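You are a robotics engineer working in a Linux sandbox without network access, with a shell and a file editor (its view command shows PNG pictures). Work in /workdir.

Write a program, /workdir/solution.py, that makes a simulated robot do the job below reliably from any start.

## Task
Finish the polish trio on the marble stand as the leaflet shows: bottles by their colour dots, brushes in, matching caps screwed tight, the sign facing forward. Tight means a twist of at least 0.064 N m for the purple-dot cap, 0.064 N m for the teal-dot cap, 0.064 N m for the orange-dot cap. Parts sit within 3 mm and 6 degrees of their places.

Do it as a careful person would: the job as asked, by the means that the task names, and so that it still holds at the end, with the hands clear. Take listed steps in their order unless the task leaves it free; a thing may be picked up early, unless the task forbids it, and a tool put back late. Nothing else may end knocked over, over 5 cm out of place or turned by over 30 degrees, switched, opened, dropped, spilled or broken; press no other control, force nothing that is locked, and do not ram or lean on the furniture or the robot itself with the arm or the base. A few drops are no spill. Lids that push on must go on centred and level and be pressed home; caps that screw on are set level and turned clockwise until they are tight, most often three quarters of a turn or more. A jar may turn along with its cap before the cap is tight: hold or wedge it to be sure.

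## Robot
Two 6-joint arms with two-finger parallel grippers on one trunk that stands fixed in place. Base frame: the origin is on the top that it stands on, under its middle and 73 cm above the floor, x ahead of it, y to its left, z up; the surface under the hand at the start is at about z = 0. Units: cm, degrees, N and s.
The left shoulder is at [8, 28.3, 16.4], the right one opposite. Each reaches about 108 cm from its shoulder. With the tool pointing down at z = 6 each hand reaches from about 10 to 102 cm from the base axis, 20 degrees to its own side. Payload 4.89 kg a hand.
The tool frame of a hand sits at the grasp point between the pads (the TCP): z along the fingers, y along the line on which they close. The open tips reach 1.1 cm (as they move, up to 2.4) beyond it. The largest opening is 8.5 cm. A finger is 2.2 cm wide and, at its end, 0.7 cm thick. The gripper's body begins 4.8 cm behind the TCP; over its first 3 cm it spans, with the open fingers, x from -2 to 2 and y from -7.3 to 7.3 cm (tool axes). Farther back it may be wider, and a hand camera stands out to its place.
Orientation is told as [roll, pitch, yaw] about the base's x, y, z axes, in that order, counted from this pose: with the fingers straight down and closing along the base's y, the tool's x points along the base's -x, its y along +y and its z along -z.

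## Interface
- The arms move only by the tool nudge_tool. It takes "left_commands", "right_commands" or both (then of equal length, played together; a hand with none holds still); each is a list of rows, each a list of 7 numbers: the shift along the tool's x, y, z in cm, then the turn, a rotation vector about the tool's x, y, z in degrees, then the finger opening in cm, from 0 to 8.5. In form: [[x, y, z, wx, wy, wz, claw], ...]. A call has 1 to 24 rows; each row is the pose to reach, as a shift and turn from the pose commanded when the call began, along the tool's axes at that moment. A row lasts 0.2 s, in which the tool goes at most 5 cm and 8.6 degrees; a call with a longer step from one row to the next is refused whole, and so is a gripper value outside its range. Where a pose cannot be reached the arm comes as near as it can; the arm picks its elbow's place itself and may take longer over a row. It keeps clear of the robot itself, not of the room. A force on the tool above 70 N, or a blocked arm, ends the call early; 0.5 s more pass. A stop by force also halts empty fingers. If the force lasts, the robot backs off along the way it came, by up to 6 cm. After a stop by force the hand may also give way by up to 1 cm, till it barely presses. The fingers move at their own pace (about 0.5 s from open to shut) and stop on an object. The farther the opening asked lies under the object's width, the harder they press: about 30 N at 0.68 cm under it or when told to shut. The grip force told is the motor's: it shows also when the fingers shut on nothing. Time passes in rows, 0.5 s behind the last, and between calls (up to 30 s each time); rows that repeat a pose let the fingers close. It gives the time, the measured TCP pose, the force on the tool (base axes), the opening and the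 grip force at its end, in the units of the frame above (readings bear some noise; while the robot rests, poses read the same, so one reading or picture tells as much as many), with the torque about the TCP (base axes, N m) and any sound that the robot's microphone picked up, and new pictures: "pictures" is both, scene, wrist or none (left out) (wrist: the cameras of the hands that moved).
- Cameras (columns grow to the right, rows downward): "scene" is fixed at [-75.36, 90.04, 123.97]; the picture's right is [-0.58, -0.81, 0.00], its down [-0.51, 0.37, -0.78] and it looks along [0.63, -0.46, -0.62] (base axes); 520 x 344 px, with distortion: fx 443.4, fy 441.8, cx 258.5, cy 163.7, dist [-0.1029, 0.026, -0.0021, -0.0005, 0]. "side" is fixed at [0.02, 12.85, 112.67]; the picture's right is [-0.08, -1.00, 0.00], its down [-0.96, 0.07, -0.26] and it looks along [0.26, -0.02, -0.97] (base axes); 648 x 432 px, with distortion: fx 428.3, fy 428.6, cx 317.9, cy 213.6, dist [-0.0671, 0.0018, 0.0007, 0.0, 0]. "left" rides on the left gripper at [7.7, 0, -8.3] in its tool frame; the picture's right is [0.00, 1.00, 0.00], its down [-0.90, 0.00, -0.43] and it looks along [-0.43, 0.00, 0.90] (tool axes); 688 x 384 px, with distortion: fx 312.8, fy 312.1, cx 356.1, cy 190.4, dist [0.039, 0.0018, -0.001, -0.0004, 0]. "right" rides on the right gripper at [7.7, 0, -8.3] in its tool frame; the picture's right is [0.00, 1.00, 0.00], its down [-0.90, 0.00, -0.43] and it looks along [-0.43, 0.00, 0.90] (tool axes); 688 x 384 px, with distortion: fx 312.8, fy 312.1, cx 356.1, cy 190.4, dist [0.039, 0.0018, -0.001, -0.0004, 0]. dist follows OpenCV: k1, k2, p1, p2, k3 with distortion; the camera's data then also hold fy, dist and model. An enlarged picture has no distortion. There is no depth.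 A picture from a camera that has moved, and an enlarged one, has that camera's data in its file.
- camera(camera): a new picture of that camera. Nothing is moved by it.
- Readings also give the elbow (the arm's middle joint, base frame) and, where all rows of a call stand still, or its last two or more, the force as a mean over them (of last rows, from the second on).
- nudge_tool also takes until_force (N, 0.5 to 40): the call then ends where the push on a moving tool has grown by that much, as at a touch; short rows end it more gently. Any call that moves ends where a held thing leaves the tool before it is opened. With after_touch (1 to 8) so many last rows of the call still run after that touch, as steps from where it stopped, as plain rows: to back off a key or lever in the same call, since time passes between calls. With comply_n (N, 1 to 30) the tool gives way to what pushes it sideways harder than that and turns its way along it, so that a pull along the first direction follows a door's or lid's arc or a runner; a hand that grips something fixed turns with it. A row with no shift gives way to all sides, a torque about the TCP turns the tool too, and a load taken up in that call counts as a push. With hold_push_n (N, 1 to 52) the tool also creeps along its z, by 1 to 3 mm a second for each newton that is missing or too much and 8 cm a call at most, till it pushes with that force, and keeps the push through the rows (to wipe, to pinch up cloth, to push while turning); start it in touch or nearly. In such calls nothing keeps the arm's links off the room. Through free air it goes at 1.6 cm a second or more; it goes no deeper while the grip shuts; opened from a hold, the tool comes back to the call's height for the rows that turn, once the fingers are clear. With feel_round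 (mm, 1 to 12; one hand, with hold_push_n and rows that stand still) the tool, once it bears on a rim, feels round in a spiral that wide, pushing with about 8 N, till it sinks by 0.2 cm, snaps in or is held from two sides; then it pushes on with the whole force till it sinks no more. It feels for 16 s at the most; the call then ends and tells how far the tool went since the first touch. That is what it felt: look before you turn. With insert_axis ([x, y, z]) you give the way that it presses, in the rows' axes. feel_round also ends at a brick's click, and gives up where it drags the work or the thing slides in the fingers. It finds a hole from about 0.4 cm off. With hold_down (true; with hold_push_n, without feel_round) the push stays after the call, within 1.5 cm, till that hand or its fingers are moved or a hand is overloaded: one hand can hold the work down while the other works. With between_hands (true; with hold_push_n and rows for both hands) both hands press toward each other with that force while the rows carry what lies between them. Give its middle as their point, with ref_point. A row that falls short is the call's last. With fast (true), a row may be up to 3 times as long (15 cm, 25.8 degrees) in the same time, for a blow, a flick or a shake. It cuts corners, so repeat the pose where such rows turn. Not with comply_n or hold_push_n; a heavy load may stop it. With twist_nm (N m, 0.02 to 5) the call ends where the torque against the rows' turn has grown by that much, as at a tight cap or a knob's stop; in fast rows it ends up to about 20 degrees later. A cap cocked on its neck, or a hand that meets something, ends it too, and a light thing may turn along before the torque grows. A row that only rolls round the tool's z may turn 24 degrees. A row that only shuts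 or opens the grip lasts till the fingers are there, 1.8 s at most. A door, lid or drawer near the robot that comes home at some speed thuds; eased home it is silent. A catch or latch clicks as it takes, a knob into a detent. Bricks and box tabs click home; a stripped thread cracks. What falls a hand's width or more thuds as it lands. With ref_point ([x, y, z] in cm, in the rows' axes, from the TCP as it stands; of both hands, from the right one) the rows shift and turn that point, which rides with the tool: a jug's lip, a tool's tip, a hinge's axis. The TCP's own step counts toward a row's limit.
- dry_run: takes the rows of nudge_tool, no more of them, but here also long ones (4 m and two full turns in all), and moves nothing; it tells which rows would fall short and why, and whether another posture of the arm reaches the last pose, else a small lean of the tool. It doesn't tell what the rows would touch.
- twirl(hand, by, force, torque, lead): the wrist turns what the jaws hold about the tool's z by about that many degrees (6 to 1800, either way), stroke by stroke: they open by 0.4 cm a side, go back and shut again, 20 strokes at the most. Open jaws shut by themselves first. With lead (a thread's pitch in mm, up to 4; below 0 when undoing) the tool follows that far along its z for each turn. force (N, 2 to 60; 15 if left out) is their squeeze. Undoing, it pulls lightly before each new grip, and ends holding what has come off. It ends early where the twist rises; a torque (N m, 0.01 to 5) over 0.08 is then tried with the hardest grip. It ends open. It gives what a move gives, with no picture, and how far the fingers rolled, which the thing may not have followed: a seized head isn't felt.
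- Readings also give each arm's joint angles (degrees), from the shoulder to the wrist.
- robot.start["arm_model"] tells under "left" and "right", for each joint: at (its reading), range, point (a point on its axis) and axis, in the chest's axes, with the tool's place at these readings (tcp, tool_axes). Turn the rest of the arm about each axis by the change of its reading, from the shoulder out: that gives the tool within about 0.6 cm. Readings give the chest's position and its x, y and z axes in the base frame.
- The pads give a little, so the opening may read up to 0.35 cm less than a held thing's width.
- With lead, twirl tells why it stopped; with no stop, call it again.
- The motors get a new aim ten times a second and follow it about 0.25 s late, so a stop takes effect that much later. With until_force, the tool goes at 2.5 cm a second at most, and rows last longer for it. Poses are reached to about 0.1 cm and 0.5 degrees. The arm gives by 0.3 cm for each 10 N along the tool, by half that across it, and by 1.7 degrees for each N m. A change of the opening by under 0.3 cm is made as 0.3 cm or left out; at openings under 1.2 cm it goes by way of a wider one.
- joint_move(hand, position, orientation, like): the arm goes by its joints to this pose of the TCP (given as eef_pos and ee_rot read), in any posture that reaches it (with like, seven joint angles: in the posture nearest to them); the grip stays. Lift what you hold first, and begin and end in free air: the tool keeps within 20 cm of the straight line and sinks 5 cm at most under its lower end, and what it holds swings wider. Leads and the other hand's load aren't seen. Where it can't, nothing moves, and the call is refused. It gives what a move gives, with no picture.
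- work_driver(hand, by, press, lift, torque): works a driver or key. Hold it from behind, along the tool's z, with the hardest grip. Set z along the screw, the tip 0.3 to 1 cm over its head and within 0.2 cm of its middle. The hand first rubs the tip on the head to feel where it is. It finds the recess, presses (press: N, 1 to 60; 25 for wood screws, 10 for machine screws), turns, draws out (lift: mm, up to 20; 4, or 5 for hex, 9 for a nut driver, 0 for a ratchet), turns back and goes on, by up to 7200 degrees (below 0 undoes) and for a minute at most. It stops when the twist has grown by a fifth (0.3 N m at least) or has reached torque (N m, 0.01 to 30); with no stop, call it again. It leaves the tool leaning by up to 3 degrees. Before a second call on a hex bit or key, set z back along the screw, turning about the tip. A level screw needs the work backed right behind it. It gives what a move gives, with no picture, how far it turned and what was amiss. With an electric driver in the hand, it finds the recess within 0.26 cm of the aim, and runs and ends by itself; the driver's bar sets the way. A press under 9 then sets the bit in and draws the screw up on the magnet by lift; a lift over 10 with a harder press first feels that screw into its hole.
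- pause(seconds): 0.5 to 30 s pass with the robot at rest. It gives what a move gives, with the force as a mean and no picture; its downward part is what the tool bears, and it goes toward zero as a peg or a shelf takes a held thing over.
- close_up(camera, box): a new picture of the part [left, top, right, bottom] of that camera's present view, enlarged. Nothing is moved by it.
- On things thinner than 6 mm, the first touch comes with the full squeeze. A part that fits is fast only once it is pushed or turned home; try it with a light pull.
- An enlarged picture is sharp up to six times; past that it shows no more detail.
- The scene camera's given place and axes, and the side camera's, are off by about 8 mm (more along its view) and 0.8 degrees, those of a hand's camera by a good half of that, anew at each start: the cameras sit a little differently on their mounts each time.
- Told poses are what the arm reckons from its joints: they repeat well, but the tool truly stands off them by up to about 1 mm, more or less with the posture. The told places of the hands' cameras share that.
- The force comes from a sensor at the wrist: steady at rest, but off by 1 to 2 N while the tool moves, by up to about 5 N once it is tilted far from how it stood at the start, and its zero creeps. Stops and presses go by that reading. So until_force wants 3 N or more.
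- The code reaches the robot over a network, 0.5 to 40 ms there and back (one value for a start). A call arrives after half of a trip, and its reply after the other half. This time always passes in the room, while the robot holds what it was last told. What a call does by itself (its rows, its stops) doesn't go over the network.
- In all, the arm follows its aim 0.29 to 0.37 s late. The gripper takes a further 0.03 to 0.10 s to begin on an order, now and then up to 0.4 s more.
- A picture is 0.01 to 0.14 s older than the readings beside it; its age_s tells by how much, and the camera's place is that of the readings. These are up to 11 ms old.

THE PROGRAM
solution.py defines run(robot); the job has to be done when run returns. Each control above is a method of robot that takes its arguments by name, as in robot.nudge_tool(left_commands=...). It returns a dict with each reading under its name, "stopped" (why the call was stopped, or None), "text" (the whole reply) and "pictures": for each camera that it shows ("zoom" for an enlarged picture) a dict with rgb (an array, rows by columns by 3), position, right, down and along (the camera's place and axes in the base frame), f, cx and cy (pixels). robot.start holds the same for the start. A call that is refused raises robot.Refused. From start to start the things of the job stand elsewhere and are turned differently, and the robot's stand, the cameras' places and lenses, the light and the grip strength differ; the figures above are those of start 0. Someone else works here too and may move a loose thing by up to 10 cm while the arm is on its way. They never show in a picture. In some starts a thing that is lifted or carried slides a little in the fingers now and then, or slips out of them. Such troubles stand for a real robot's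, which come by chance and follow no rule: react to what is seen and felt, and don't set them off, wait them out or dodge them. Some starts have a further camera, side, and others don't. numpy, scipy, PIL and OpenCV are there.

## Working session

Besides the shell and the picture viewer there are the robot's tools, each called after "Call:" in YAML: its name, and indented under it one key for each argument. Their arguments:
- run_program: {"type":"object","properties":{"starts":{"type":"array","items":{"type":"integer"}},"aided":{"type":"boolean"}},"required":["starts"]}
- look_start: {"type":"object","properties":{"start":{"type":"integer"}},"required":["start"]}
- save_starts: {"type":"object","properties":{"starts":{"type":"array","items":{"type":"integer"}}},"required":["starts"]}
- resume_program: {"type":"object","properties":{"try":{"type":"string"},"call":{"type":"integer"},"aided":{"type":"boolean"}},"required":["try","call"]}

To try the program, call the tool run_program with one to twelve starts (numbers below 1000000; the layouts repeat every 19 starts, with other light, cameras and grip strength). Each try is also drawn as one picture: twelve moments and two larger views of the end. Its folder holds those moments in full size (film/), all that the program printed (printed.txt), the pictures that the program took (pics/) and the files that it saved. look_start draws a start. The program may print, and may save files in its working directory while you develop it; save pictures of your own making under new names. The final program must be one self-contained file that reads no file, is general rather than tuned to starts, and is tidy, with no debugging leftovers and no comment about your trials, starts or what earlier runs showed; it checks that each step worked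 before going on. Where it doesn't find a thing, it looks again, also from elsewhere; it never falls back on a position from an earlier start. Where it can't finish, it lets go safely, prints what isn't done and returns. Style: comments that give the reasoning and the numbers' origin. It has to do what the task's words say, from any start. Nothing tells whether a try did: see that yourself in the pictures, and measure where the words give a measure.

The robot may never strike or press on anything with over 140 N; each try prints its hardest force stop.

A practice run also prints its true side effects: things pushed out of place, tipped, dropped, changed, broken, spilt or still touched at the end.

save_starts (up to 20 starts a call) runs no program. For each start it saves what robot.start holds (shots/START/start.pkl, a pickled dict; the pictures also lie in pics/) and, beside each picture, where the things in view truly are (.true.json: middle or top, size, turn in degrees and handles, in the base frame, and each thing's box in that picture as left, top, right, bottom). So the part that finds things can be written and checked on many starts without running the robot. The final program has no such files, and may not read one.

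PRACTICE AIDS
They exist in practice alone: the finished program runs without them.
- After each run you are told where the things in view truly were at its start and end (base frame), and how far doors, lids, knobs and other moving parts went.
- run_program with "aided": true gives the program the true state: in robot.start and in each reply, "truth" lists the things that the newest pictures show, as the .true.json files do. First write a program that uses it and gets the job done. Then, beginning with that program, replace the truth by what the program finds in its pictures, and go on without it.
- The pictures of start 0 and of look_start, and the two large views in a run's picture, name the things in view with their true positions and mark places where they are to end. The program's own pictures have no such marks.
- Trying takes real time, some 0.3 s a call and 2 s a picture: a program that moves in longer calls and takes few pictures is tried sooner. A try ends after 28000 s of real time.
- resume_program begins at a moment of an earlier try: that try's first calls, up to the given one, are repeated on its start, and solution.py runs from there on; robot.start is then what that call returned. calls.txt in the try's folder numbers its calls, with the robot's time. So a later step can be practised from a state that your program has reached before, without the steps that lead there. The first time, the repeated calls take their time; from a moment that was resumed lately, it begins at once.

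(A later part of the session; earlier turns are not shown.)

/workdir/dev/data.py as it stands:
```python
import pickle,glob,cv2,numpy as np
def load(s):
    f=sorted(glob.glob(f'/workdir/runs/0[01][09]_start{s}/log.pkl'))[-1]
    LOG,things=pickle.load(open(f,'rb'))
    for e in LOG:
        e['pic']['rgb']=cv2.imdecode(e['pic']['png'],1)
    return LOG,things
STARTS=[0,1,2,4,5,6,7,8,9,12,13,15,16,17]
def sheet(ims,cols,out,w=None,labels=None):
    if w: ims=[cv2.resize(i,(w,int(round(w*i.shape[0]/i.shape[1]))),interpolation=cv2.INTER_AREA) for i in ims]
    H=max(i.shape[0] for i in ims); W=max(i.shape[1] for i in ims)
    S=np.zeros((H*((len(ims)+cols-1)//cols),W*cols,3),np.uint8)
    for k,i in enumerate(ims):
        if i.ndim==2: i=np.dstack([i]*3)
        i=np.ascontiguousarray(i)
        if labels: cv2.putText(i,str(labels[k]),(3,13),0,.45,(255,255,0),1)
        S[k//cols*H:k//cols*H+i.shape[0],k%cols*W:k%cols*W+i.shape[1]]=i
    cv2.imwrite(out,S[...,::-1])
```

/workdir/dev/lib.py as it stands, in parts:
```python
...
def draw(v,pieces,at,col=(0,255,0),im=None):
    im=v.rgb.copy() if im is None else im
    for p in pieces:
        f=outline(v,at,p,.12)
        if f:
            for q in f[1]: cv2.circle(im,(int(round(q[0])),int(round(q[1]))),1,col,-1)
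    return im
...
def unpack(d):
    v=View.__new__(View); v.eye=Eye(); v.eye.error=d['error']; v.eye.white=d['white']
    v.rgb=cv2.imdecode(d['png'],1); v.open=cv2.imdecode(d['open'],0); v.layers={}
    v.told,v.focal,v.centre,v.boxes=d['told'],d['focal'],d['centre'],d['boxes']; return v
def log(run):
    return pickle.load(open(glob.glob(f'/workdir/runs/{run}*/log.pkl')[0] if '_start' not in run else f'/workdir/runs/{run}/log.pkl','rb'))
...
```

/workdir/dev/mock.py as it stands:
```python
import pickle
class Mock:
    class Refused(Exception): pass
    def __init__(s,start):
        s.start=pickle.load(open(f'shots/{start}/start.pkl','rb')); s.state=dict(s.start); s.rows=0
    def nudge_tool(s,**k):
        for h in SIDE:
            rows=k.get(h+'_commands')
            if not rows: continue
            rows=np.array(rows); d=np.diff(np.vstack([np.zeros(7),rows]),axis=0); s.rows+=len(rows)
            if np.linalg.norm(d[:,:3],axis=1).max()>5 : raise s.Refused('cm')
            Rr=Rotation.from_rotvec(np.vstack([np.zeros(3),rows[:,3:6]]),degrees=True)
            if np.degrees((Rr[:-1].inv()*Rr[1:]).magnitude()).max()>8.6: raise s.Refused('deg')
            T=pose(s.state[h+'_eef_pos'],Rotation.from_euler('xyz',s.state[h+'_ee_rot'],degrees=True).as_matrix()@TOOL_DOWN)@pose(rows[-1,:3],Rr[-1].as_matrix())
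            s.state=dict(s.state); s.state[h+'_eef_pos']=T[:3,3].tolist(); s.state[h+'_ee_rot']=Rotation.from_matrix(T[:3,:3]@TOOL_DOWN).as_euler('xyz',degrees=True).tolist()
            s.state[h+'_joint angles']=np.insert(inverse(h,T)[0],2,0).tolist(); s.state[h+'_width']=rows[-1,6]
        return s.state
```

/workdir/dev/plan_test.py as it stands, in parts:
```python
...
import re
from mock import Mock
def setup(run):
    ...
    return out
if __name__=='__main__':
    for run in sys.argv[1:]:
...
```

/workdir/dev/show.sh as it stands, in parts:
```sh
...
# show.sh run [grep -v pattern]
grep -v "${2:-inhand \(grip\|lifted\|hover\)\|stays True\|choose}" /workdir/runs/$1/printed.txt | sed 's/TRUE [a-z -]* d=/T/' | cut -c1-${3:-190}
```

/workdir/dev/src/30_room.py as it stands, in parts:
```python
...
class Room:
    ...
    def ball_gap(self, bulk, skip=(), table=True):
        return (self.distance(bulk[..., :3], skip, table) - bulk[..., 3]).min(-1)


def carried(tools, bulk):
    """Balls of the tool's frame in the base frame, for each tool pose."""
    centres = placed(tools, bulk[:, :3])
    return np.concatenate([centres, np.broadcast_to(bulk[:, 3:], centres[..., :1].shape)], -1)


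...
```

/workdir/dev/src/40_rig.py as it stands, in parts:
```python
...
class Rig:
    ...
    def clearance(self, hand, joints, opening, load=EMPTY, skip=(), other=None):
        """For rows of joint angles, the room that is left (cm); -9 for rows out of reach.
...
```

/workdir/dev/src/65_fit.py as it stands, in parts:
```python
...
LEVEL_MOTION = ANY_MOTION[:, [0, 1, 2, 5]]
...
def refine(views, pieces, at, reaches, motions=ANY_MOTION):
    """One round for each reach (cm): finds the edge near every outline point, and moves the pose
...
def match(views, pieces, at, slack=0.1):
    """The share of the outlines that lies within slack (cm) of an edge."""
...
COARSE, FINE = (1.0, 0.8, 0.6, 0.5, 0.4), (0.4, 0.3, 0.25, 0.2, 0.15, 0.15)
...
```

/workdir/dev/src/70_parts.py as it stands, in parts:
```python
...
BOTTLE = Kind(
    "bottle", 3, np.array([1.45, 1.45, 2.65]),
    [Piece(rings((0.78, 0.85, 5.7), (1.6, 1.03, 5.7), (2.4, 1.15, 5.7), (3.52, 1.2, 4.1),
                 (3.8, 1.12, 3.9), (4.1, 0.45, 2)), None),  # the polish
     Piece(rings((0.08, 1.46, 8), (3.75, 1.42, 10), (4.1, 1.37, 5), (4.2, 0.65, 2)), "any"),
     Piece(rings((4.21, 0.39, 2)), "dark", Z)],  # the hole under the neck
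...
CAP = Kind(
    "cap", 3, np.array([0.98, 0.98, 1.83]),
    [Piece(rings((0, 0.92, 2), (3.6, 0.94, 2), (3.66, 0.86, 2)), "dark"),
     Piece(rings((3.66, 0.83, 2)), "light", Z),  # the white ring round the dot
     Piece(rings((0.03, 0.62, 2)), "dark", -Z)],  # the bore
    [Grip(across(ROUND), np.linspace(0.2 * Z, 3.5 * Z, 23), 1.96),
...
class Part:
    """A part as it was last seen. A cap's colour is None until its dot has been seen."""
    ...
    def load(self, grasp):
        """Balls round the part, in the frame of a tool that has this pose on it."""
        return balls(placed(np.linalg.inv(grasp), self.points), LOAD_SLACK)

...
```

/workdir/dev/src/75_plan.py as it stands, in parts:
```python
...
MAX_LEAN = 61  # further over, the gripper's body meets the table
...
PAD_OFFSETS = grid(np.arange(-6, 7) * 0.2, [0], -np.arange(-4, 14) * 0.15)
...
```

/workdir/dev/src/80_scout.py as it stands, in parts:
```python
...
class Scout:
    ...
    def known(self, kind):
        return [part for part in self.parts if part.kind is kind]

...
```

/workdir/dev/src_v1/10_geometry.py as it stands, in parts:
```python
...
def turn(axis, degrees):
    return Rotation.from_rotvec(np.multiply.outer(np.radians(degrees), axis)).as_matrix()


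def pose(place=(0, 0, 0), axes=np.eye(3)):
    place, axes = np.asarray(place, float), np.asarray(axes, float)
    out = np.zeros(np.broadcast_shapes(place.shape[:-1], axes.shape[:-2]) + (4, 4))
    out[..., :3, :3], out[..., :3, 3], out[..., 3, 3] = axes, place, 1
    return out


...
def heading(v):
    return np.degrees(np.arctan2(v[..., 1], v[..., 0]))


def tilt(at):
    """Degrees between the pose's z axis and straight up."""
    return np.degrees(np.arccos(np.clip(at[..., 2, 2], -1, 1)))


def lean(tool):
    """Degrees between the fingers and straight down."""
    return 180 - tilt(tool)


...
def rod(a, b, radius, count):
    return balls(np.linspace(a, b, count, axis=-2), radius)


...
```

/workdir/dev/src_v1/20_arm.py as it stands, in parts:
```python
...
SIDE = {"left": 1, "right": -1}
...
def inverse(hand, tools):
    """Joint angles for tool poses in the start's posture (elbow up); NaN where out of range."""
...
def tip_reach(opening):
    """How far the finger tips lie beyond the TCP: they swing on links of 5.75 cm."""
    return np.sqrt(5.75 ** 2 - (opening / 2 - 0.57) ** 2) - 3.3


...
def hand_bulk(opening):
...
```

```bash
cd /workdir; cat > dev/t.py <<'E'
import sys; sys.argv=sys.argv[:1]
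exec(open('dev/plan_test.py').read().replace("from mock import Mock","exec(open('dev/mock.py').read())").split("if __name__")[0])
for run in ('017_start36','017_start28'):
  J=setup(run); room=J.room
  part=min(J.scout.known(CAP),key=lambda p:np.linalg.norm(p.middle-[6,-42,0])); print(part.middle,heading(part.at[:3,2]))
  foot=rod([6,-42,0],[6,-42,4],0,5)
  for twist in (0,-25,25):
    at=pose(part.middle,turn(Z,twist)@part.at[:3,:3])@pose(-Z*CAP.half[2]); out=[]
    for gi,grip in enumerate(CAP.grips):
      for axes in grip.axes[lean(at[:3,:3]@grip.axes)<MAX_LEAN]:
        middle, tip = grip.contact.mean(0), tip_reach(grip.width)
        on_pad = (grip.contact - middle) @ axes + PAD_OFFSETS[:, None]
        share = ((np.abs(on_pad[..., 0]) < 1.0) & (on_pad[..., 2] < -0.05) & (on_pad[..., 2] > -3.6)).mean(1)
        grasps = pose(middle - (PAD_OFFSETS + tip * Z) @ axes.T, axes)[share>.25]; share=share[share>.25]
        op=grip.width+(.7 if not twist else 2)
        tools=at@grasps
        fg=room.ball_gap(carried(tools,hand_bulk(op)),[part]); g=np.minimum(ball_gap(carried(tools,hand_bulk(op)),foot),99)
        g[fg<.12]=0
        for h in SIDE:
            c=J.rig.clearance(h,inverse(h,tools),op,skip=[part]); gg=np.where(c>.12,g,0); b=gg.argmax()
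            out.append((round(float(gg[b]),1),gi,h,round(lean(tools[b])),round(float(share[b]),2)))
    print(twist,sorted(out)[::-1][:8])
E
python3 dev/t.py
```

```text
[ 13.65 -32.89   1.62] -169.52496386646592
0 [(10.9, 0, 'left', 30, 0.3), (10.8, 0, 'left', 22, 0.35), (10.8, 0, 'left', 22, 0.35), (10.8, 0, 'left', 17, 0.39), (10.8, 0, 'left', 15, 0.26), (10.7, 0, 'left', 21, 0.26), (10.7, 0, 'left', 21, 0.26), (10.7, 0, 'left', 15, 0.43)]
-25 [(11.2, 1, 'right', 60, 0.28), (10.9, 1, 'right', 45, 0.28), (10.9, 1, 'right', 45, 0.28), (10.9, 1, 'left', 45, 0.28), (10.9, 1, 'left', 45, 0.28), (10.9, 1, 'left', 15, 0.3), (10.8, 1, 'right', 30, 0.28), (10.8, 1, 'right', 30, 0.28)]
25 [(11.8, 0, 'right', 30, 0.3), (11.8, 0, 'left', 30, 0.3), (11.8, 0, 'left', 30, 0.3), (11.7, 0, 'right', 22, 0.35), (11.7, 0, 'left', 22, 0.35), (11.7, 0, 'left', 21, 0.26), (11.7, 0, 'left', 15, 0.26), (11.6, 0, 'left', 33, 0.3)]
[ 14.72 -32.26   1.08] 145.0794482123604
0 [(13.0, 1, 'right', 60, 0.28), (13.0, 1, 'left', 60, 0.28), (12.9, 1, 'right', 45, 0.28), (12.9, 1, 'right', 45, 0.28), (12.9, 1, 'left', 45, 0.28), (12.9, 1, 'left', 45, 0.28), (12.9, 1, 'left', 15, 0.28), (12.8, 1, 'right', 30, 0.28)]
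-25 [(12.5, 1, 'right', 45, 0.28), (12.5, 1, 'right', 45, 0.28), (12.5, 1, 'left', 45, 0.28), (12.5, 1, 'left', 45, 0.28), (12.5, 1, 'left', 15, 0.3), (12.4, 1, 'right', 60, 0.28), (12.4, 1, 'right', 30, 0.28), (12.4, 1, 'left', 60, 0.28)]
25 [(11.6, 1, 'right', 60, 0.28), (11.5, 1, 'right', 45, 0.28), (11.5, 1, 'right', 45, 0.28), (11.5, 1, 'right', 30, 0.28), (11.5, 1, 'right', 30, 0.28), (11.5, 1, 'left', 45, 0.28), (11.5, 1, 'left', 45, 0.28), (11.5, 1, 'left', 30, 0.28)]
```

```bash
cd /workdir
grep -n "MOVE\|Trying\|Looking\|fit .*bottle" runs/017_start32/printed.txt | sed 's/TRUE [a-z -]* d=/T/' | cut -c1-190 | sed -n 8,75p
```

```text
20:[94 175s] MOVE purple bottle -> seat left score=4.46 lean 0/0 open 4.9 grasp [-0.2   0.    4.33] target [29.99  0.67  1.35]
27:[122 223s]    fit purple bottle n=3 q=0.99 mid=[29.98  0.69  3.99] tilt=0 yaw=0.5 0.8s T[ 0.02 -0.09  0.11] yaw 90.0 tilt 0
29:[128 235s]    fit teal bottle n=3 q=0.89 mid=[29.7  26.95  1.45] tilt=90 yaw=134.6 0.8s T[ 0.1  -0.05  0.05] yaw -26.0 tilt 90
30:[128 235s] MOVE teal bottle -> stand up left score=3.33 lean 30/60 open 4.9 grasp [-1.67  0.    3.07] target [18. -4.  0.]
37:[155 284s]    fit teal bottle n=3 q=0.96 mid=[17.91 -3.88  2.6 ] tilt=0 yaw=-90.5 0.9s T[ 0.09 -0.12  0.1 ] yaw 0.0 tilt 0
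39:[155 284s] MOVE teal bottle -> seat left score=4.47 lean 0/0 open 4.9 grasp [-0.2   0.    4.33] target [29.97 -4.93  1.35]
46:[183 332s]    fit teal bottle n=3 q=0.98 mid=[29.92 -4.92  3.98] tilt=0 yaw=-179.9 0.9s T[ 0.08 -0.08  0.12] yaw 0.0 tilt 0
48:[183 332s] MOVE orange bottle -> lay down right score=5.30 lean 1/0 open 4.9 grasp [-1.63  0.    2.7 ] target [18.   -6.65  1.45] side [-0.46  0.19  0.  ]
55:[215 387s]    fit orange bottle n=3 q=0.96 mid=[17.95 -3.99  1.47] tilt=90 yaw=119.3 0.8s T[ 0.05 -0.01  0.03] yaw 0.0 tilt 90
57:[215 387s] MOVE orange bottle -> seat right score=3.21 lean 60/30 open 4.9 grasp [-1.09  0.    4.39] target [ 29.97 -10.54   1.37]
64:[240 436s]    fit orange bottle n=3 q=1.00 mid=[ 29.93 -10.55   4.03] tilt=0 yaw=-0.4 0.8s T[ 0.07 -0.05  0.07] yaw 0.0 tilt 0
67:[246 452s] MOVE brush -> seat right score=4.65 lean 0/0 open 2.9 grasp [0.   0.   7.27] target [29.93 -4.94  2.37]
77:[278 521s] MOVE brush -> seat right score=4.72 lean 0/0 open 2.9 grasp [0.   0.   7.27] target [ 29.93 -10.55   2.37]
87:[311 592s] MOVE brush -> seat right score=4.74 lean 0/0 open 2.9 grasp [0.   0.   7.42] target [29.99  0.68  2.37]
96:[340 646s] MOVE purple cap -> stand up right score=3.28 lean 60/30 open 4.0 grasp [-1.54  0.    4.12] target [18. -4.  0.] side [-1.  0.  0.]
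98:Trying again: the purple cap: no free way
100:[347 664s] MOVE teal cap -> stand up left score=3.41 lean 38/52 open 4.0 grasp [-2.05  0.    3.67] target [18. -4.  0.]
109:[377 726s] MOVE teal cap -> seat left score=4.76 lean 0/0 open 4.0 grasp [0.   0.   3.69] target [29.92 -4.92  5.95]
120:[403 808s] MOVE orange cap -> stand up left score=2.21 lean 31/60 open 2.7 grasp [-1.92  0.    2.5 ] target [18. -4.  0.]
129:[432 867s] MOVE orange cap -> seat left score=4.72 lean 0/0 open 4.0 grasp [0.   0.   3.69] target [ 29.92 -10.54   5.95]
139:[461 952s] MOVE purple cap -> stand up right score=3.34 lean 60/30 open 4.0 grasp [-1.54  0.    4.12] target [18. -4.  0.] side [-1.  0.  0.]
141:Trying again: the purple cap: no free way
143:[469 980s] MOVE purple cap -> stand up right score=3.18 lean 47/45 open 4.0 grasp [-1.9   0.    4.03] target [18. -4.  0.] side [-1.39  0.57  0.  ]
146:Trying again: the purple cap: the fingers shut to 1.27 cm, not 1.96 cm
148:[485 1013s] MOVE purple cap -> stand up right score=3.77 lean 53/38 open 4.0 grasp [-1.67  0.    4.02] target [18. -4.  0.] side [-1.  0.  0.]
150:Trying again: the purple cap: the arm did not arrive: None
152:[495 1043s] MOVE purple cap -> stand up right score=3.41 lean 37/52 open 4.0 grasp [-2.05  0.    3.67] target [ 18. -10.   0.] side [-1.  0.  0.]
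164:[590 1197s]    fit purple bottle n=3 q=0.95 mid=[29.96  0.74  4.05] tilt=0 yaw=-0.8 1.1s T[ 0.04 -0.14  0.05] yaw 90.0 tilt 0
165:[597 1214s]    fit teal bottle n=3 q=0.97 mid=[29.96 -4.9   4.04] tilt=0 yaw=83.7 1.0s T[ 0.04 -0.1   0.06] yaw -5.0 tilt 0
166:[603 1223s]    fit orange bottle n=3 q=0.99 mid=[ 29.91 -10.55   4.04] tilt=0 yaw=85.5 1.0s T[ 0.09 -0.05  0.06] yaw -5.0 tilt 0
177:[629 1262s] MOVE purple cap -> seat right score=6.17 lean 0/0 open 4.0 grasp [0.   0.   3.69] target [29.96  0.74  6.02]
187:[666 1372s]    fit teal bottle n=3 q=0.98 mid=[29.93 -4.91  4.06] tilt=0 yaw=84.2 1.0s T[ 0.07 -0.09  0.04] yaw -5.0 tilt 0
188:[684 1410s]    fit teal bottle n=3 q=0.97 mid=[29.85 -4.88  4.03] tilt=10 yaw=179.1 1.0s T[ 0.05 -0.12  0.07] yaw 1.0 tilt 0
189:Trying again: the teal bottle is not in its pocket
193:[757 1514s]    fit purple bottle n=3 q=0.98 mid=[29.98  0.67  4.03] tilt=0 yaw=-4.2 1.0s T[ 0.02 -0.07  0.07] yaw 86.0 tilt 0
194:[763 1524s]    fit orange bottle n=3 q=0.99 mid=[ 29.93 -10.54   4.06] tilt=0 yaw=-5.6 1.0s T[ 0.07 -0.06  0.04] yaw -5.0 tilt 0
200:[791 1564s]    fit teal bottle n=3 q=0.97 mid=[29.94 -4.88  4.02] tilt=12 yaw=-177.7 0.9s T[-0.04 -0.12  0.08] yaw 1.0 tilt 0
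206:[791 1564s] MOVE teal bottle -> seat right score=3.07 lean 35/22 open 4.1 grasp [0.66 0.   4.73] target [30.01 -4.94  1.42]
215:[818 1627s]    fit teal bottle n=3 q=0.84 mid=[30.  -5.2  3.9] tilt=14 yaw=-2.3 1.2s T[ 0.  -0.2  0.5] yaw -90.0 tilt 12
216:Trying again: the teal bottle: it does not sit in its place
220:[891 1735s]    fit purple bottle n=3 q=0.97 mid=[29.96  0.73  4.03] tilt=0 yaw=-6.5 0.9s T[ 0.04 -0.03  0.07] yaw 86.0 tilt 0
221:[897 1744s]    fit orange bottle n=3 q=1.00 mid=[ 29.83 -10.49   4.07] tilt=0 yaw=174.6 1.0s T[ 0.07 -0.11  0.03] yaw -5.0 tilt 0
230:[932 1807s]    fit teal bottle n=3 q=0.65 mid=[29.99 -5.27  4.19] tilt=14 yaw=4.3 1.1s T[ 0.01 -0.13  0.21] yaw -90.0 tilt 12
231:[934 1811s]    fit teal bottle n=4 q=0.70 mid=[29.99 -5.26  4.22] tilt=13 yaw=1.5 1.3s T[ 0.01 -0.14  0.18] yaw -90.0 tilt 12
232:[936 1815s]    fit teal bottle n=5 q=0.72 mid=[30.01 -5.29  4.33] tilt=12 yaw=-1.0 1.6s T[-0.01 -0.11  0.07] yaw -90.0 tilt 12
246:[979 1898s] MOVE teal bottle -> seat right score=4.43 lean 12/0 open 4.9 grasp [-0.   -0.2   4.33] target [30.01 -4.94  1.42]
255:[1008 1954s]    fit teal bottle n=3 q=0.79 mid=[29.9  -4.96  4.  ] tilt=0 yaw=0.5 1.2s T[ 0.1  -0.04  0.1 ] yaw -90.0 tilt 0
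256:[1011 1963s]    fit teal bottle n=4 q=0.79 mid=[29.9  -4.95  3.97] tilt=0 yaw=0.4 1.5s T[ 0.1  -0.05  0.13] yaw -90.0 tilt 0
257:[1013 1968s]    fit teal bottle n=5 q=0.80 mid=[29.98 -4.96  3.9 ] tilt=0 yaw=0.4 1.7s T[ 0.02 -0.04  0.2 ] yaw -90.0 tilt 0
258:Trying again: no cap is in reach
263:[1090 2083s]    fit purple bottle n=3 q=0.94 mid=[29.94  0.75  4.03] tilt=0 yaw=-4.5 1.1s T[ 0.06 -0.05  0.07] yaw 86.0 tilt 0
264:[1097 2097s]    fit orange bottle n=3 q=0.99 mid=[ 29.87 -10.5    4.05] tilt=0 yaw=176.4 1.0s T[ 0.03 -0.1   0.05] yaw -5.0 tilt 0
267:[1115 2124s]    fit teal bottle n=3 q=0.78 mid=[29.9  -4.98  4.06] tilt=0 yaw=-2.3 1.0s T[ 0.1  -0.02  0.04] yaw -90.0 tilt 0
268:[1118 2132s]    fit teal bottle n=4 q=0.78 mid=[29.94 -4.98  3.33] tilt=0 yaw=87.1 1.2s T[ 0.06 -0.02  0.77] yaw -90.0 tilt 0
269:[1120 2137s]    fit teal bottle n=5 q=0.80 mid=[29.97 -5.    3.54] tilt=0 yaw=87.9 1.5s T[ 0.03 -0.    0.56] yaw -90.0 tilt 0
276:Trying again: no brush is in reach
280:[1200 2266s]    fit purple bottle n=3 q=0.97 mid=[29.96  0.71  4.03] tilt=0 yaw=-4.0 0.8s T[ 0.04 -0.01  0.07] yaw 86.0 tilt 0
281:[1206 2275s]    fit orange bottle n=3 q=0.99 mid=[ 29.86 -10.5    4.04] tilt=0 yaw=-5.3 0.8s T[ 0.04 -0.1   0.06] yaw -5.0 tilt 0
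286:[1228 2309s]    fit teal bottle n=3 q=0.86 mid=[29.93 -4.96  4.05] tilt=0 yaw=-93.3 0.9s T[ 0.07 -0.04  0.05] yaw -90.0 tilt 0
292:Trying again: no brush is in reach
297:[1300 2426s]    fit purple bottle n=3 q=0.98 mid=[29.95  0.73  4.03] tilt=0 yaw=84.0 0.8s T[ 0.05 -0.03  0.07] yaw 86.0 tilt 0
298:[1306 2435s]    fit orange bottle n=3 q=0.99 mid=[ 29.88 -10.48   4.04] tilt=0 yaw=84.8 0.8s T[ 0.02 -0.12  0.06] yaw -5.0 tilt 0
302:[1326 2466s]    fit teal bottle n=3 q=0.96 mid=[29.92 -4.91  4.06] tilt=0 yaw=-90.4 0.8s T[ 0.08 -0.09  0.04] yaw -90.0 tilt 0
308:Trying again: no brush is in reach
312:[1404 2586s]    fit purple bottle n=3 q=0.98 mid=[29.94  0.74  4.02] tilt=0 yaw=83.6 0.9s T[ 0.06 -0.04  0.08] yaw 86.0 tilt 0
313:[1410 2595s]    fit orange bottle n=3 q=0.99 mid=[ 29.85 -10.5    4.03] tilt=0 yaw=-5.0 0.8s T[ 0.05 -0.1   0.07] yaw -5.0 tilt 0
318:[1433 2632s]    fit teal bottle n=3 q=0.97 mid=[29.92 -4.92  4.05] tilt=0 yaw=-0.3 1.0s T[ 0.08 -0.08  0.05] yaw -90.0 tilt 0
324:Trying again: no brush is in reach
```

```bash
cd /workdir; ls runs; cat > dev/t.py <<'E'
exec(open('dev/lib.py').read())
out=[]
for d in sorted(glob.glob('runs/01[4-7]_start*')):
    try: L=pickle.load(open(d+'/log.pkl','rb'))
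    except Exception: continue
    if not isinstance(L,list): continue
    for e in L:
        if e.get('tag')!='fit' or e['kind']!='bottle' or not e['true'] or e['q']<.6: continue
        tt=e['true'].get('tilt',0); ft=tilt(e['at'])
        if max(tt,ft)>50 or max(tt,ft)<1: continue
        V=[unpack(v) for v in e['views']]; p=Part(BOTTLE,e['colour'],e['at'])
        up=pose(p.middle-Z*2.65,turn(Z,heading(e['at'][:3,0])))
        up=refine(V,p.pieces,up,FINE,LEVEL_MOTION)
        print(d[5:],e['n'],'true',tt,'fit %.0f'%ft,'free %.2f up %.2f'%(match(V,p.pieces,e['at']),match(V,p.pieces,up)),'tight free %.2f up %.2f'%(match(V,p.pieces,e['at'],.05),match(V,p.pieces,up,.05)),len(V),p.middle)
        if d.endswith('32') and e['n'] in (684,791):
            out+=[draw(v,p.pieces,up,(255,0,0),draw(v,p.pieces,e['at']))[:,144:544] for v in V]
sheet(out,3,'dev/a.png')
E
python3 dev/t.py
```

```text
002_start13
003_start0
004_start0
005_start0
006_start0
007_start0
008_start0
009_start0
009_start12
009_start13
009_start4
009_start8
009_start9
010_start1
010_start15
010_start16
010_start17
010_start2
010_start5
010_start6
010_start7
011_start0
012_start0
012_start5
013_start5
014_start5
015_start2
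015_start5
016_start0
016_start1
016_start13
016_start9
017_start22
017_start23
017_start25
017_start26
017_start27
017_start28
017_start31
017_start32
017_start34
017_start35
017_start36
017_start37
018_start36
019_start36
020_start36
016_start0 48 true 18 fit 18 free 0.93 up 0.70 tight free 0.88 up 0.48 3 [37.26  9.61  3.05]
017_start27 67 true 12 fit 12 free 0.96 up 0.81 tight free 0.92 up 0.64 3 [ 9.72 25.34  2.93]
017_start32 684 true 0 fit 10 free 0.98 up 0.97 tight free 0.90 up 0.91 3 [29.85 -4.88  4.03]
017_start32 791 true 0 fit 12 free 0.98 up 0.98 tight free 0.90 up 0.92 3 [29.94 -4.88  4.02]
017_start32 818 true 12 fit 14 free 0.85 up 0.80 tight free 0.70 up 0.64 3 [30.  -5.2  3.9]
017_start32 932 true 12 fit 14 free 0.73 up 0.69 tight free 0.57 up 0.54 3 [29.99 -5.27  4.19]
017_start32 934 true 12 fit 13 free 0.74 up 0.70 tight free 0.60 up 0.53 4 [29.99 -5.26  4.22]
017_start32 936 true 12 fit 12 free 0.75 up 0.71 tight free 0.64 up 0.54 5 [30.01 -5.29  4.33]
017_start35 48 true 17 fit 17 free 0.90 up 0.70 tight free 0.83 up 0.53 3 [38.82  1.05  3.04]
```

View /workdir/dev/a.png

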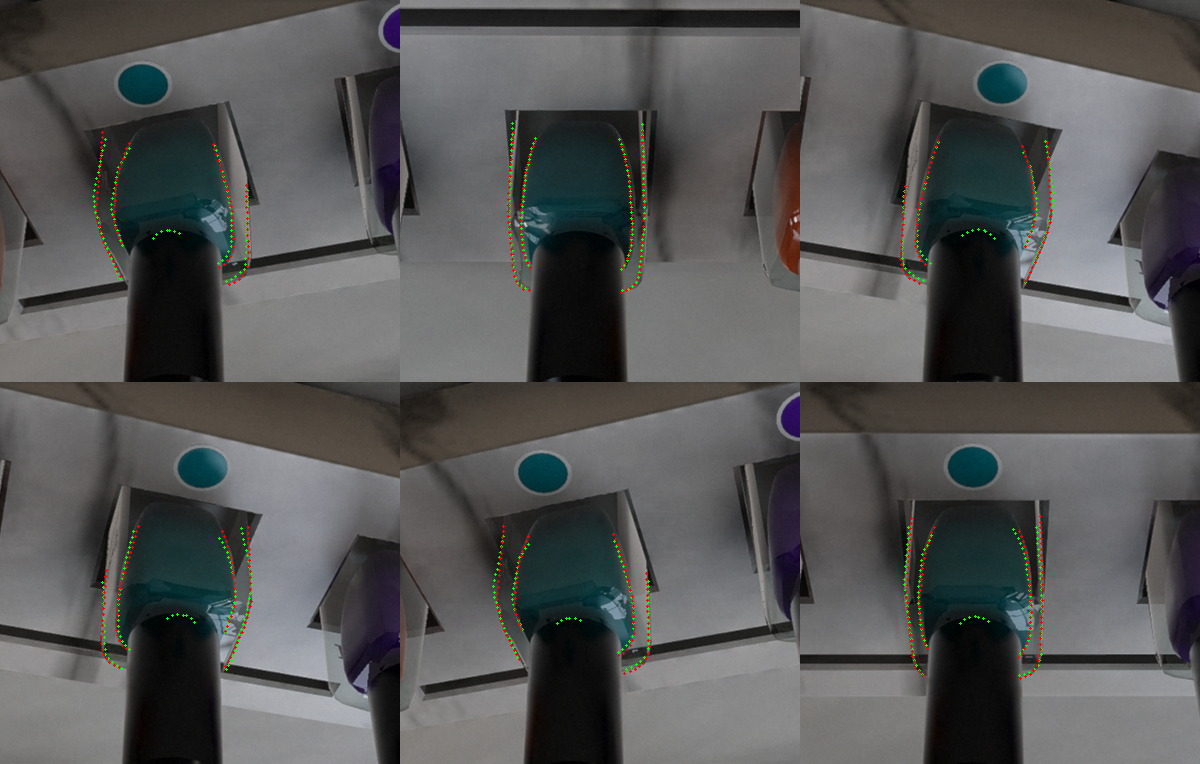

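```bash
cd /workdir; for s in 22 23 25 26 27 28 31 34 35 37; do echo == $s; awk '/MOVE sign/{f=1} f' runs/017_start$s/printed.txt | grep "MOVE\|inhand down\|lowered\|fit sign\|nudge_tool:\|stays False" | sed 's/TRUE [a-z -]* d=/T/; s/score=.*target/ /; s/tilt exp 0//' | cut -c1-150; done; grep -h KEYS runs/017_start22/printed.txt
```

```text
== 22
[610 1257s] MOVE sign -> seat left   [33.95 -5.06  1.42]
[630 1298s]    inhand down w=0.27 f=25.3 dtool=[ 0.19  0.01 -0.13]  T[0.01 0.19 0.12] yaw -90.0 tilt 0
[630 1298s]    lowered short=-0.09 force=[-0.7, -0.3, 1.1]
[638 1310s]    fit sign n=3 q=0.92 mid=[33.53 -4.98  7.01] tilt=5 yaw=-0.0 0.3s T[-0.03  0.08  0.09] yaw -90.0 tilt 5
[638 1310s] MOVE sign -> seat left   [33.95 -5.06  1.42]
[655 1340s]    inhand down w=0.27 f=26.0 dtool=[ 0.05  0.02 -0.15]  T[0.02 0.05 0.15] yaw -90.0 tilt 0
[655 1340s]    lowered short=-0.12 force=[-0.3, -0.3, 0.7]
[663 1352s]    fit sign n=3 q=0.99 mid=[34.24 -5.02  7.28] tilt=0 yaw=-0.2 0.2s T[-0.14  0.02 -0.08] yaw -90.0 tilt 2
[663 1352s] MOVE sign -> seat left   [33.95 -5.06  1.42]
   [682] nudge_tool: the left tool went since the first touch: [-0.07, -0.21, 0.01]
[683 1400s]    inhand down w=0.32 f=25.9 dtool=[0.13 0.01 0.07]  T[ 0.01  0.13 -0.07] yaw -91.0 tilt 0
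[683 1400s]    lowered short=0.10 force=[0.6, 2.8, 6.4]
[691 1411s]    fit sign n=3 q=0.93 mid=[33.53 -5.12  7.03] tilt=5 yaw=0.0 0.2s T[-0.13  0.02  0.07] yaw -90.0 tilt 5
[691 1411s] MOVE sign -> seat left   [33.95 -5.06  1.42]
[711 1445s]    inhand down w=0.27 f=26.1 dtool=[-0.1  -0.02 -0.13]  T[0.02 0.1  0.13] yaw -90.0 tilt 0
[711 1445s]    lowered short=-0.10 force=[-0.8, -0.3, 0.8]
[719 1456s]    fit sign n=3 q=0.96 mid=[34.   -4.98  7.1 ] tilt=0 yaw=-0.5 0.3s T[-0.1  -0.02  0.1 ] yaw -90.0 tilt 0
== 23
[543 1180s] MOVE sign -> seat left   [33.93 -5.03  1.38]
   [562] nudge_tool: the left tool went since the first touch: [-0.11, 0.08, -1.41]
[563 1216s]    inhand down w=0.27 f=29.6 dtool=[ 0.09  0.03 -0.07] tilt exp 1 T[0.03 0.09 0.06] yaw -89.0 tilt 1
[563 1216s]    lowered short=0.01 force=[-0.8, -0.2, 0.0]
[571 1228s]    fit sign n=3 q=0.99 mid=[34.28 -4.97  7.  ] tilt=6 yaw=1.1 0.3s T[-0.08  0.07  0.1 ] yaw -89.0 tilt 5
[571 1228s] MOVE sign -> seat left   [33.93 -5.03  1.38]
   [590] nudge_tool: the left tool went since the first touch: [-0.18, 0.04, -1.41]
[591 1264s]    inhand down w=0.27 f=29.7 dtool=[ 0.06  0.01 -0.18]  T[0.01 0.06 0.18] yaw -89.0 tilt 0
[591 1264s]    lowered short=-0.11 force=[-0.8, -1.0, -0.3]
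[599 1275s]    fit sign n=3 q=0.97 mid=[33.34 -5.02  7.06] tilt=6 yaw=0.8 0.3s T[-0.04  0.02  0.04] yaw -89.0 tilt 5
[599 1275s] MOVE sign -> seat left   [33.93 -5.03  1.38]
   [618] nudge_tool: the left tool went since the first touch: [-0.26, -0.01, -1.41]
[619 1312s]    inhand down w=0.27 f=29.8 dtool=[ 0.16 -0.01 -0.23]  T[-0.01  0.16  0.23] yaw -89.0 tilt 0
[619 1312s]    lowered short=-0.16 force=[-0.9, -0.4, 0.2]
[627 1323s]    fit sign n=3 q=0.98 mid=[34.12 -4.97  7.16] tilt=0 yaw=0.6 0.2s T[-0.12  0.07  0.04] yaw -89.0 tilt 2
== 25
[649 1319s] MOVE sign -> seat left   [28.91  5.01  1.45]
[652 1324s]    stays False off=0.42 q=0.88 T[ 0.03 -0.04  0.1 ] yaw -95.0 tilt 0
[658 1332s]    fit sign n=3 q=1.00 mid=[37.78 24.74  6.29] tilt=0 yaw=-5.2 0.2s T[ 0.02 -0.04  0.11] yaw -95.0 tilt 0
[658 1332s] MOVE sign -> seat left   [28.91  5.01  1.45]
[661 1339s]    stays False off=0.32 q=0.85 T[ 0.02 -0.04  0.11] yaw -95.0 tilt 0
[667 1346s]    fit sign n=3 q=1.00 mid=[37.74 24.71  6.33] tilt=0 yaw=-5.1 0.2s T[ 0.06 -0.01  0.07] yaw -95.0 tilt 0
[667 1346s] MOVE sign -> seat left   [28.91  5.01  1.45]
[687 1381s]    inhand down w=0.27 f=20.2 dtool=[ 0.03  0.04 -0.  ]  T[0.04 0.03 0.  ] yaw -90.0 tilt 0
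[687 1381s]    lowered short=-0.00 force=[0.5, -0.2, 1.0]
[695 1392s]    fit sign n=3 q=0.99 mid=[28.53  4.97  6.98] tilt=0 yaw=-0.3 0.2s T[0.17 0.03 0.22] yaw -90.0 tilt 2
[695 1392s] MOVE sign -> seat left   [28.91  5.01  1.45]
[698 1398s]    stays False off=0.20 q=0.70 T[0.17 0.03 0.22] yaw -90.0 tilt 2
[704 1406s]    fit sign n=3 q=0.97 mid=[28.6   4.95  6.91] tilt=0 yaw=-0.2 0.2s T[0.1  0.05 0.29] yaw -90.0 tilt 2
[804 1566s]    fit sign n=3 q=0.97 mid=[28.61  4.94  6.87] tilt=0 yaw=-0.1 0.2s T[0.09 0.06 0.33] yaw -90.0 tilt 2
[804 1566s] MOVE sign -> seat left   [28.85  4.93  1.42]
[824 1599s]    inhand down w=0.27 f=19.7 dtool=[ 0.15  0.06 -0.34]  T[0.05 0.15 0.34] yaw -90.0 tilt 0
[824 1599s]    lowered short=-0.31 force=[0.0, 1.5, 3.5]
[832 1610s]    fit sign n=3 q=0.99 mid=[28.88  4.93  7.07] tilt=0 yaw=0.3 0.3s T[0.02 0.07 0.13] yaw -90.0 tilt 0
== 26
[575 1227s] MOVE sign -> seat left   [34.   -4.96  1.44]
[595 1261s]    inhand down w=0.29 f=28.6 dtool=[-0.03 -0.01 -0.17]  T[-0.01 -0.03  0.17] yaw -90.0 tilt 0
[595 1261s]    lowered short=-0.16 force=[0.0, -0.2, 0.9]
[603 1272s]    fit sign n=3 q=0.99 mid=[33.57 -5.05  7.  ] tilt=6 yaw=0.1 0.2s T[-0.17  0.05  0.1 ] yaw -90.0 tilt 5
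[603 1272s] MOVE sign -> seat left   [34.   -4.96  1.44]
   [622] nudge_tool: the left tool went since the first touch: [0.08, -0.25, 0.06]
[623 1312s]    inhand down w=0.29 f=28.7 dtool=[ 0.09 -0.03 -0.09] tilt exp 1 T[-0.03  0.09  0.09] yaw -90.0 tilt 1
[623 1312s]    lowered short=-0.08 force=[-0.6, -0.1, 0.2]
[631 1323s]    fit sign n=3 q=1.00 mid=[34.27 -5.03  7.11] tilt=0 yaw=0.0 0.2s T[-0.17  0.03  0.09] yaw -90.0 tilt 2
[631 1323s] MOVE sign -> seat left   [34.   -4.96  1.44]
[651 1355s]    inhand down w=0.29 f=28.7 dtool=[-0.02 -0.   -0.09]  T[0.   0.02 0.09] yaw -90.0 tilt 0
[651 1355s]    lowered short=-0.08 force=[0.4, -1.2, 0.3]
[659 1366s]    fit sign n=3 q=0.99 mid=[34.1  -4.92  7.01] tilt=0 yaw=0.2 0.2s T[-0.1   0.02  0.19] yaw -90.0 tilt 0
== 27
[667 1483s] MOVE sign -> seat left   [28.88 -0.02  1.39]
[686 1517s]    inhand down w=0.29 f=26.6 dtool=[-0.08  0.04 -0.08]  T[ 0.04 -0.08  0.08] yaw -90.0 tilt 0
[686 1517s]    lowered short=-0.02 force=[1.2, -0.4, 0.8]
[694 1528s]    fit sign n=3 q=0.98 mid=[28.84 -0.1   7.04] tilt=0 yaw=-0.2 0.3s T[0.06 0.   0.16] yaw -90.0 tilt 0
== 28
[1230 2400s] MOVE sign -> seat left   [28.98 -5.03  1.39]
   [1250] nudge_tool: the left tool went since the first touch: [0.01, 0.03, -1.32]
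[1251 2442s]    inhand down w=0.27 f=33.5 dtool=[-0.01  0.06 -0.06]  T[ 0.06 -0.01  0.06] yaw -90.0 tilt 0
[1251 2442s]    lowered short=-0.01 force=[-0.1, 1.8, 2.1]
[1259 2454s]    fit sign n=3 q=0.99 mid=[29.01 -5.12  7.1 ] tilt=0 yaw=0.2 0.2s T[-0.11  0.12  0.1 ] yaw -90.0 tilt 0
== 31
[480 1066s] MOVE sign -> seat right   [33.95 -5.05  1.46]
   [499] nudge_tool: the right tool went since the first touch: [-0.08, 0.0, -0.76]
[500 1114s]    inhand down w=0.35 f=25.1 dtool=[-0.47  0.04 -0.18] tilt exp 1 T[-0.01  0.47  0.18] yaw -91.0 tilt 8
[500 1114s]    lowered short=0.51 force=[-0.3, -5.5, 8.6]
[508 1126s]    fit sign n=3 q=0.98 mid=[34.01 -4.52  7.84] tilt=9 yaw=-0.6 0.3s T[-0.11  0.02  0.06] yaw -91.0 tilt 8
[508 1126s] MOVE sign -> seat right   [33.95 -5.05  1.46]
[527 1159s]    inhand down w=0.27 f=25.2 dtool=[-0.06  0.05  0.01]  T[-0.05  0.06 -0.01] yaw -90.0 tilt 1
[527 1159s]    lowered short=-0.00 force=[-0.7, -0.8, 1.0]
[535 1171s]    fit sign n=3 q=0.99 mid=[33.98 -5.07  7.09] tilt=0 yaw=-0.4 0.3s T[-0.08 -0.03  0.11] yaw -90.0 tilt 0
== 34
[582 1249s] MOVE sign -> seat left   [33.97  4.99  1.39]
[600 1281s]    inhand down w=0.28 f=16.6 dtool=[ 0.04  0.01 -0.09]  T[0.01 0.04 0.09] yaw -90.0 tilt 0
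[600 1281s]    lowered short=-0.04 force=[-0.2, -0.1, 0.9]
[608 1292s]    fit sign n=3 q=0.99 mid=[33.97  4.95  7.07] tilt=0 yaw=0.6 0.2s T[-0.07  0.05  0.13] yaw -90.0 tilt 0
== 35
[546 1240s] MOVE sign -> seat left   [ 34.02 -10.02   1.4 ]
[549 1245s]    stays False off=0.45 q=0.57 T[ 0.08 -0.06 -0.05] yaw -90.0 tilt 0
[555 1253s]    fit sign n=3 q=1.00 mid=[43.36  9.47  6.24] tilt=0 yaw=0.2 0.2s T[-0.16  0.03  0.16] yaw -90.0 tilt 0
[555 1253s] MOVE sign -> seat left   [ 34.02 -10.02   1.4 ]
[575 1288s]    inhand down w=0.29 f=16.8 dtool=[-0.02 -0.05 -0.14]  T[-0.05 -0.02  0.14] yaw -90.0 tilt 0
[575 1288s]    lowered short=-0.09 force=[0.1, 0.6, 0.9]
[583 1300s]    fit sign n=3 q=0.99 mid=[ 34.07 -10.06   7.07] tilt=0 yaw=0.0 0.3s T[-0.17  0.06  0.13] yaw -90.0 tilt 0
== 37
[557 1184s] MOVE sign -> seat right   [33.87 -0.03  1.42]
[577 1219s]    inhand down w=0.27 f=29.7 dtool=[-0.14  0.05 -0.09]  T[-0.05  0.14  0.09] yaw -90.0 tilt 0
[577 1219s]    lowered short=-0.06 force=[0.2, -0.2, 1.5]
[585 1230s]    fit sign n=3 q=0.99 mid=[33.85  0.08  7.06] tilt=0 yaw=-0.5 0.3s T[-0.05  0.02  0.14] yaw -90.0 tilt 0
KEYS ['stopped', 'text', 'time_s', 'left_eef_pos', 'left_ee_rot', 'left_force', 'left_mean force', 'left_wrist_torque', 'left_width', 'left_grasp_force', 'left_joint angles', 'left_elbow', 'right_eef_pos', 'right_ee_rot', 'right_force', 'right_mean force', 'right_wrist_torque', 'right_width', 'right_grasp_force', 'right_joint angles', 'right_elbow', 'chest position', 'chest axes', 'fingers rolled', 'strokes', 'truth', 'pictures']
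```

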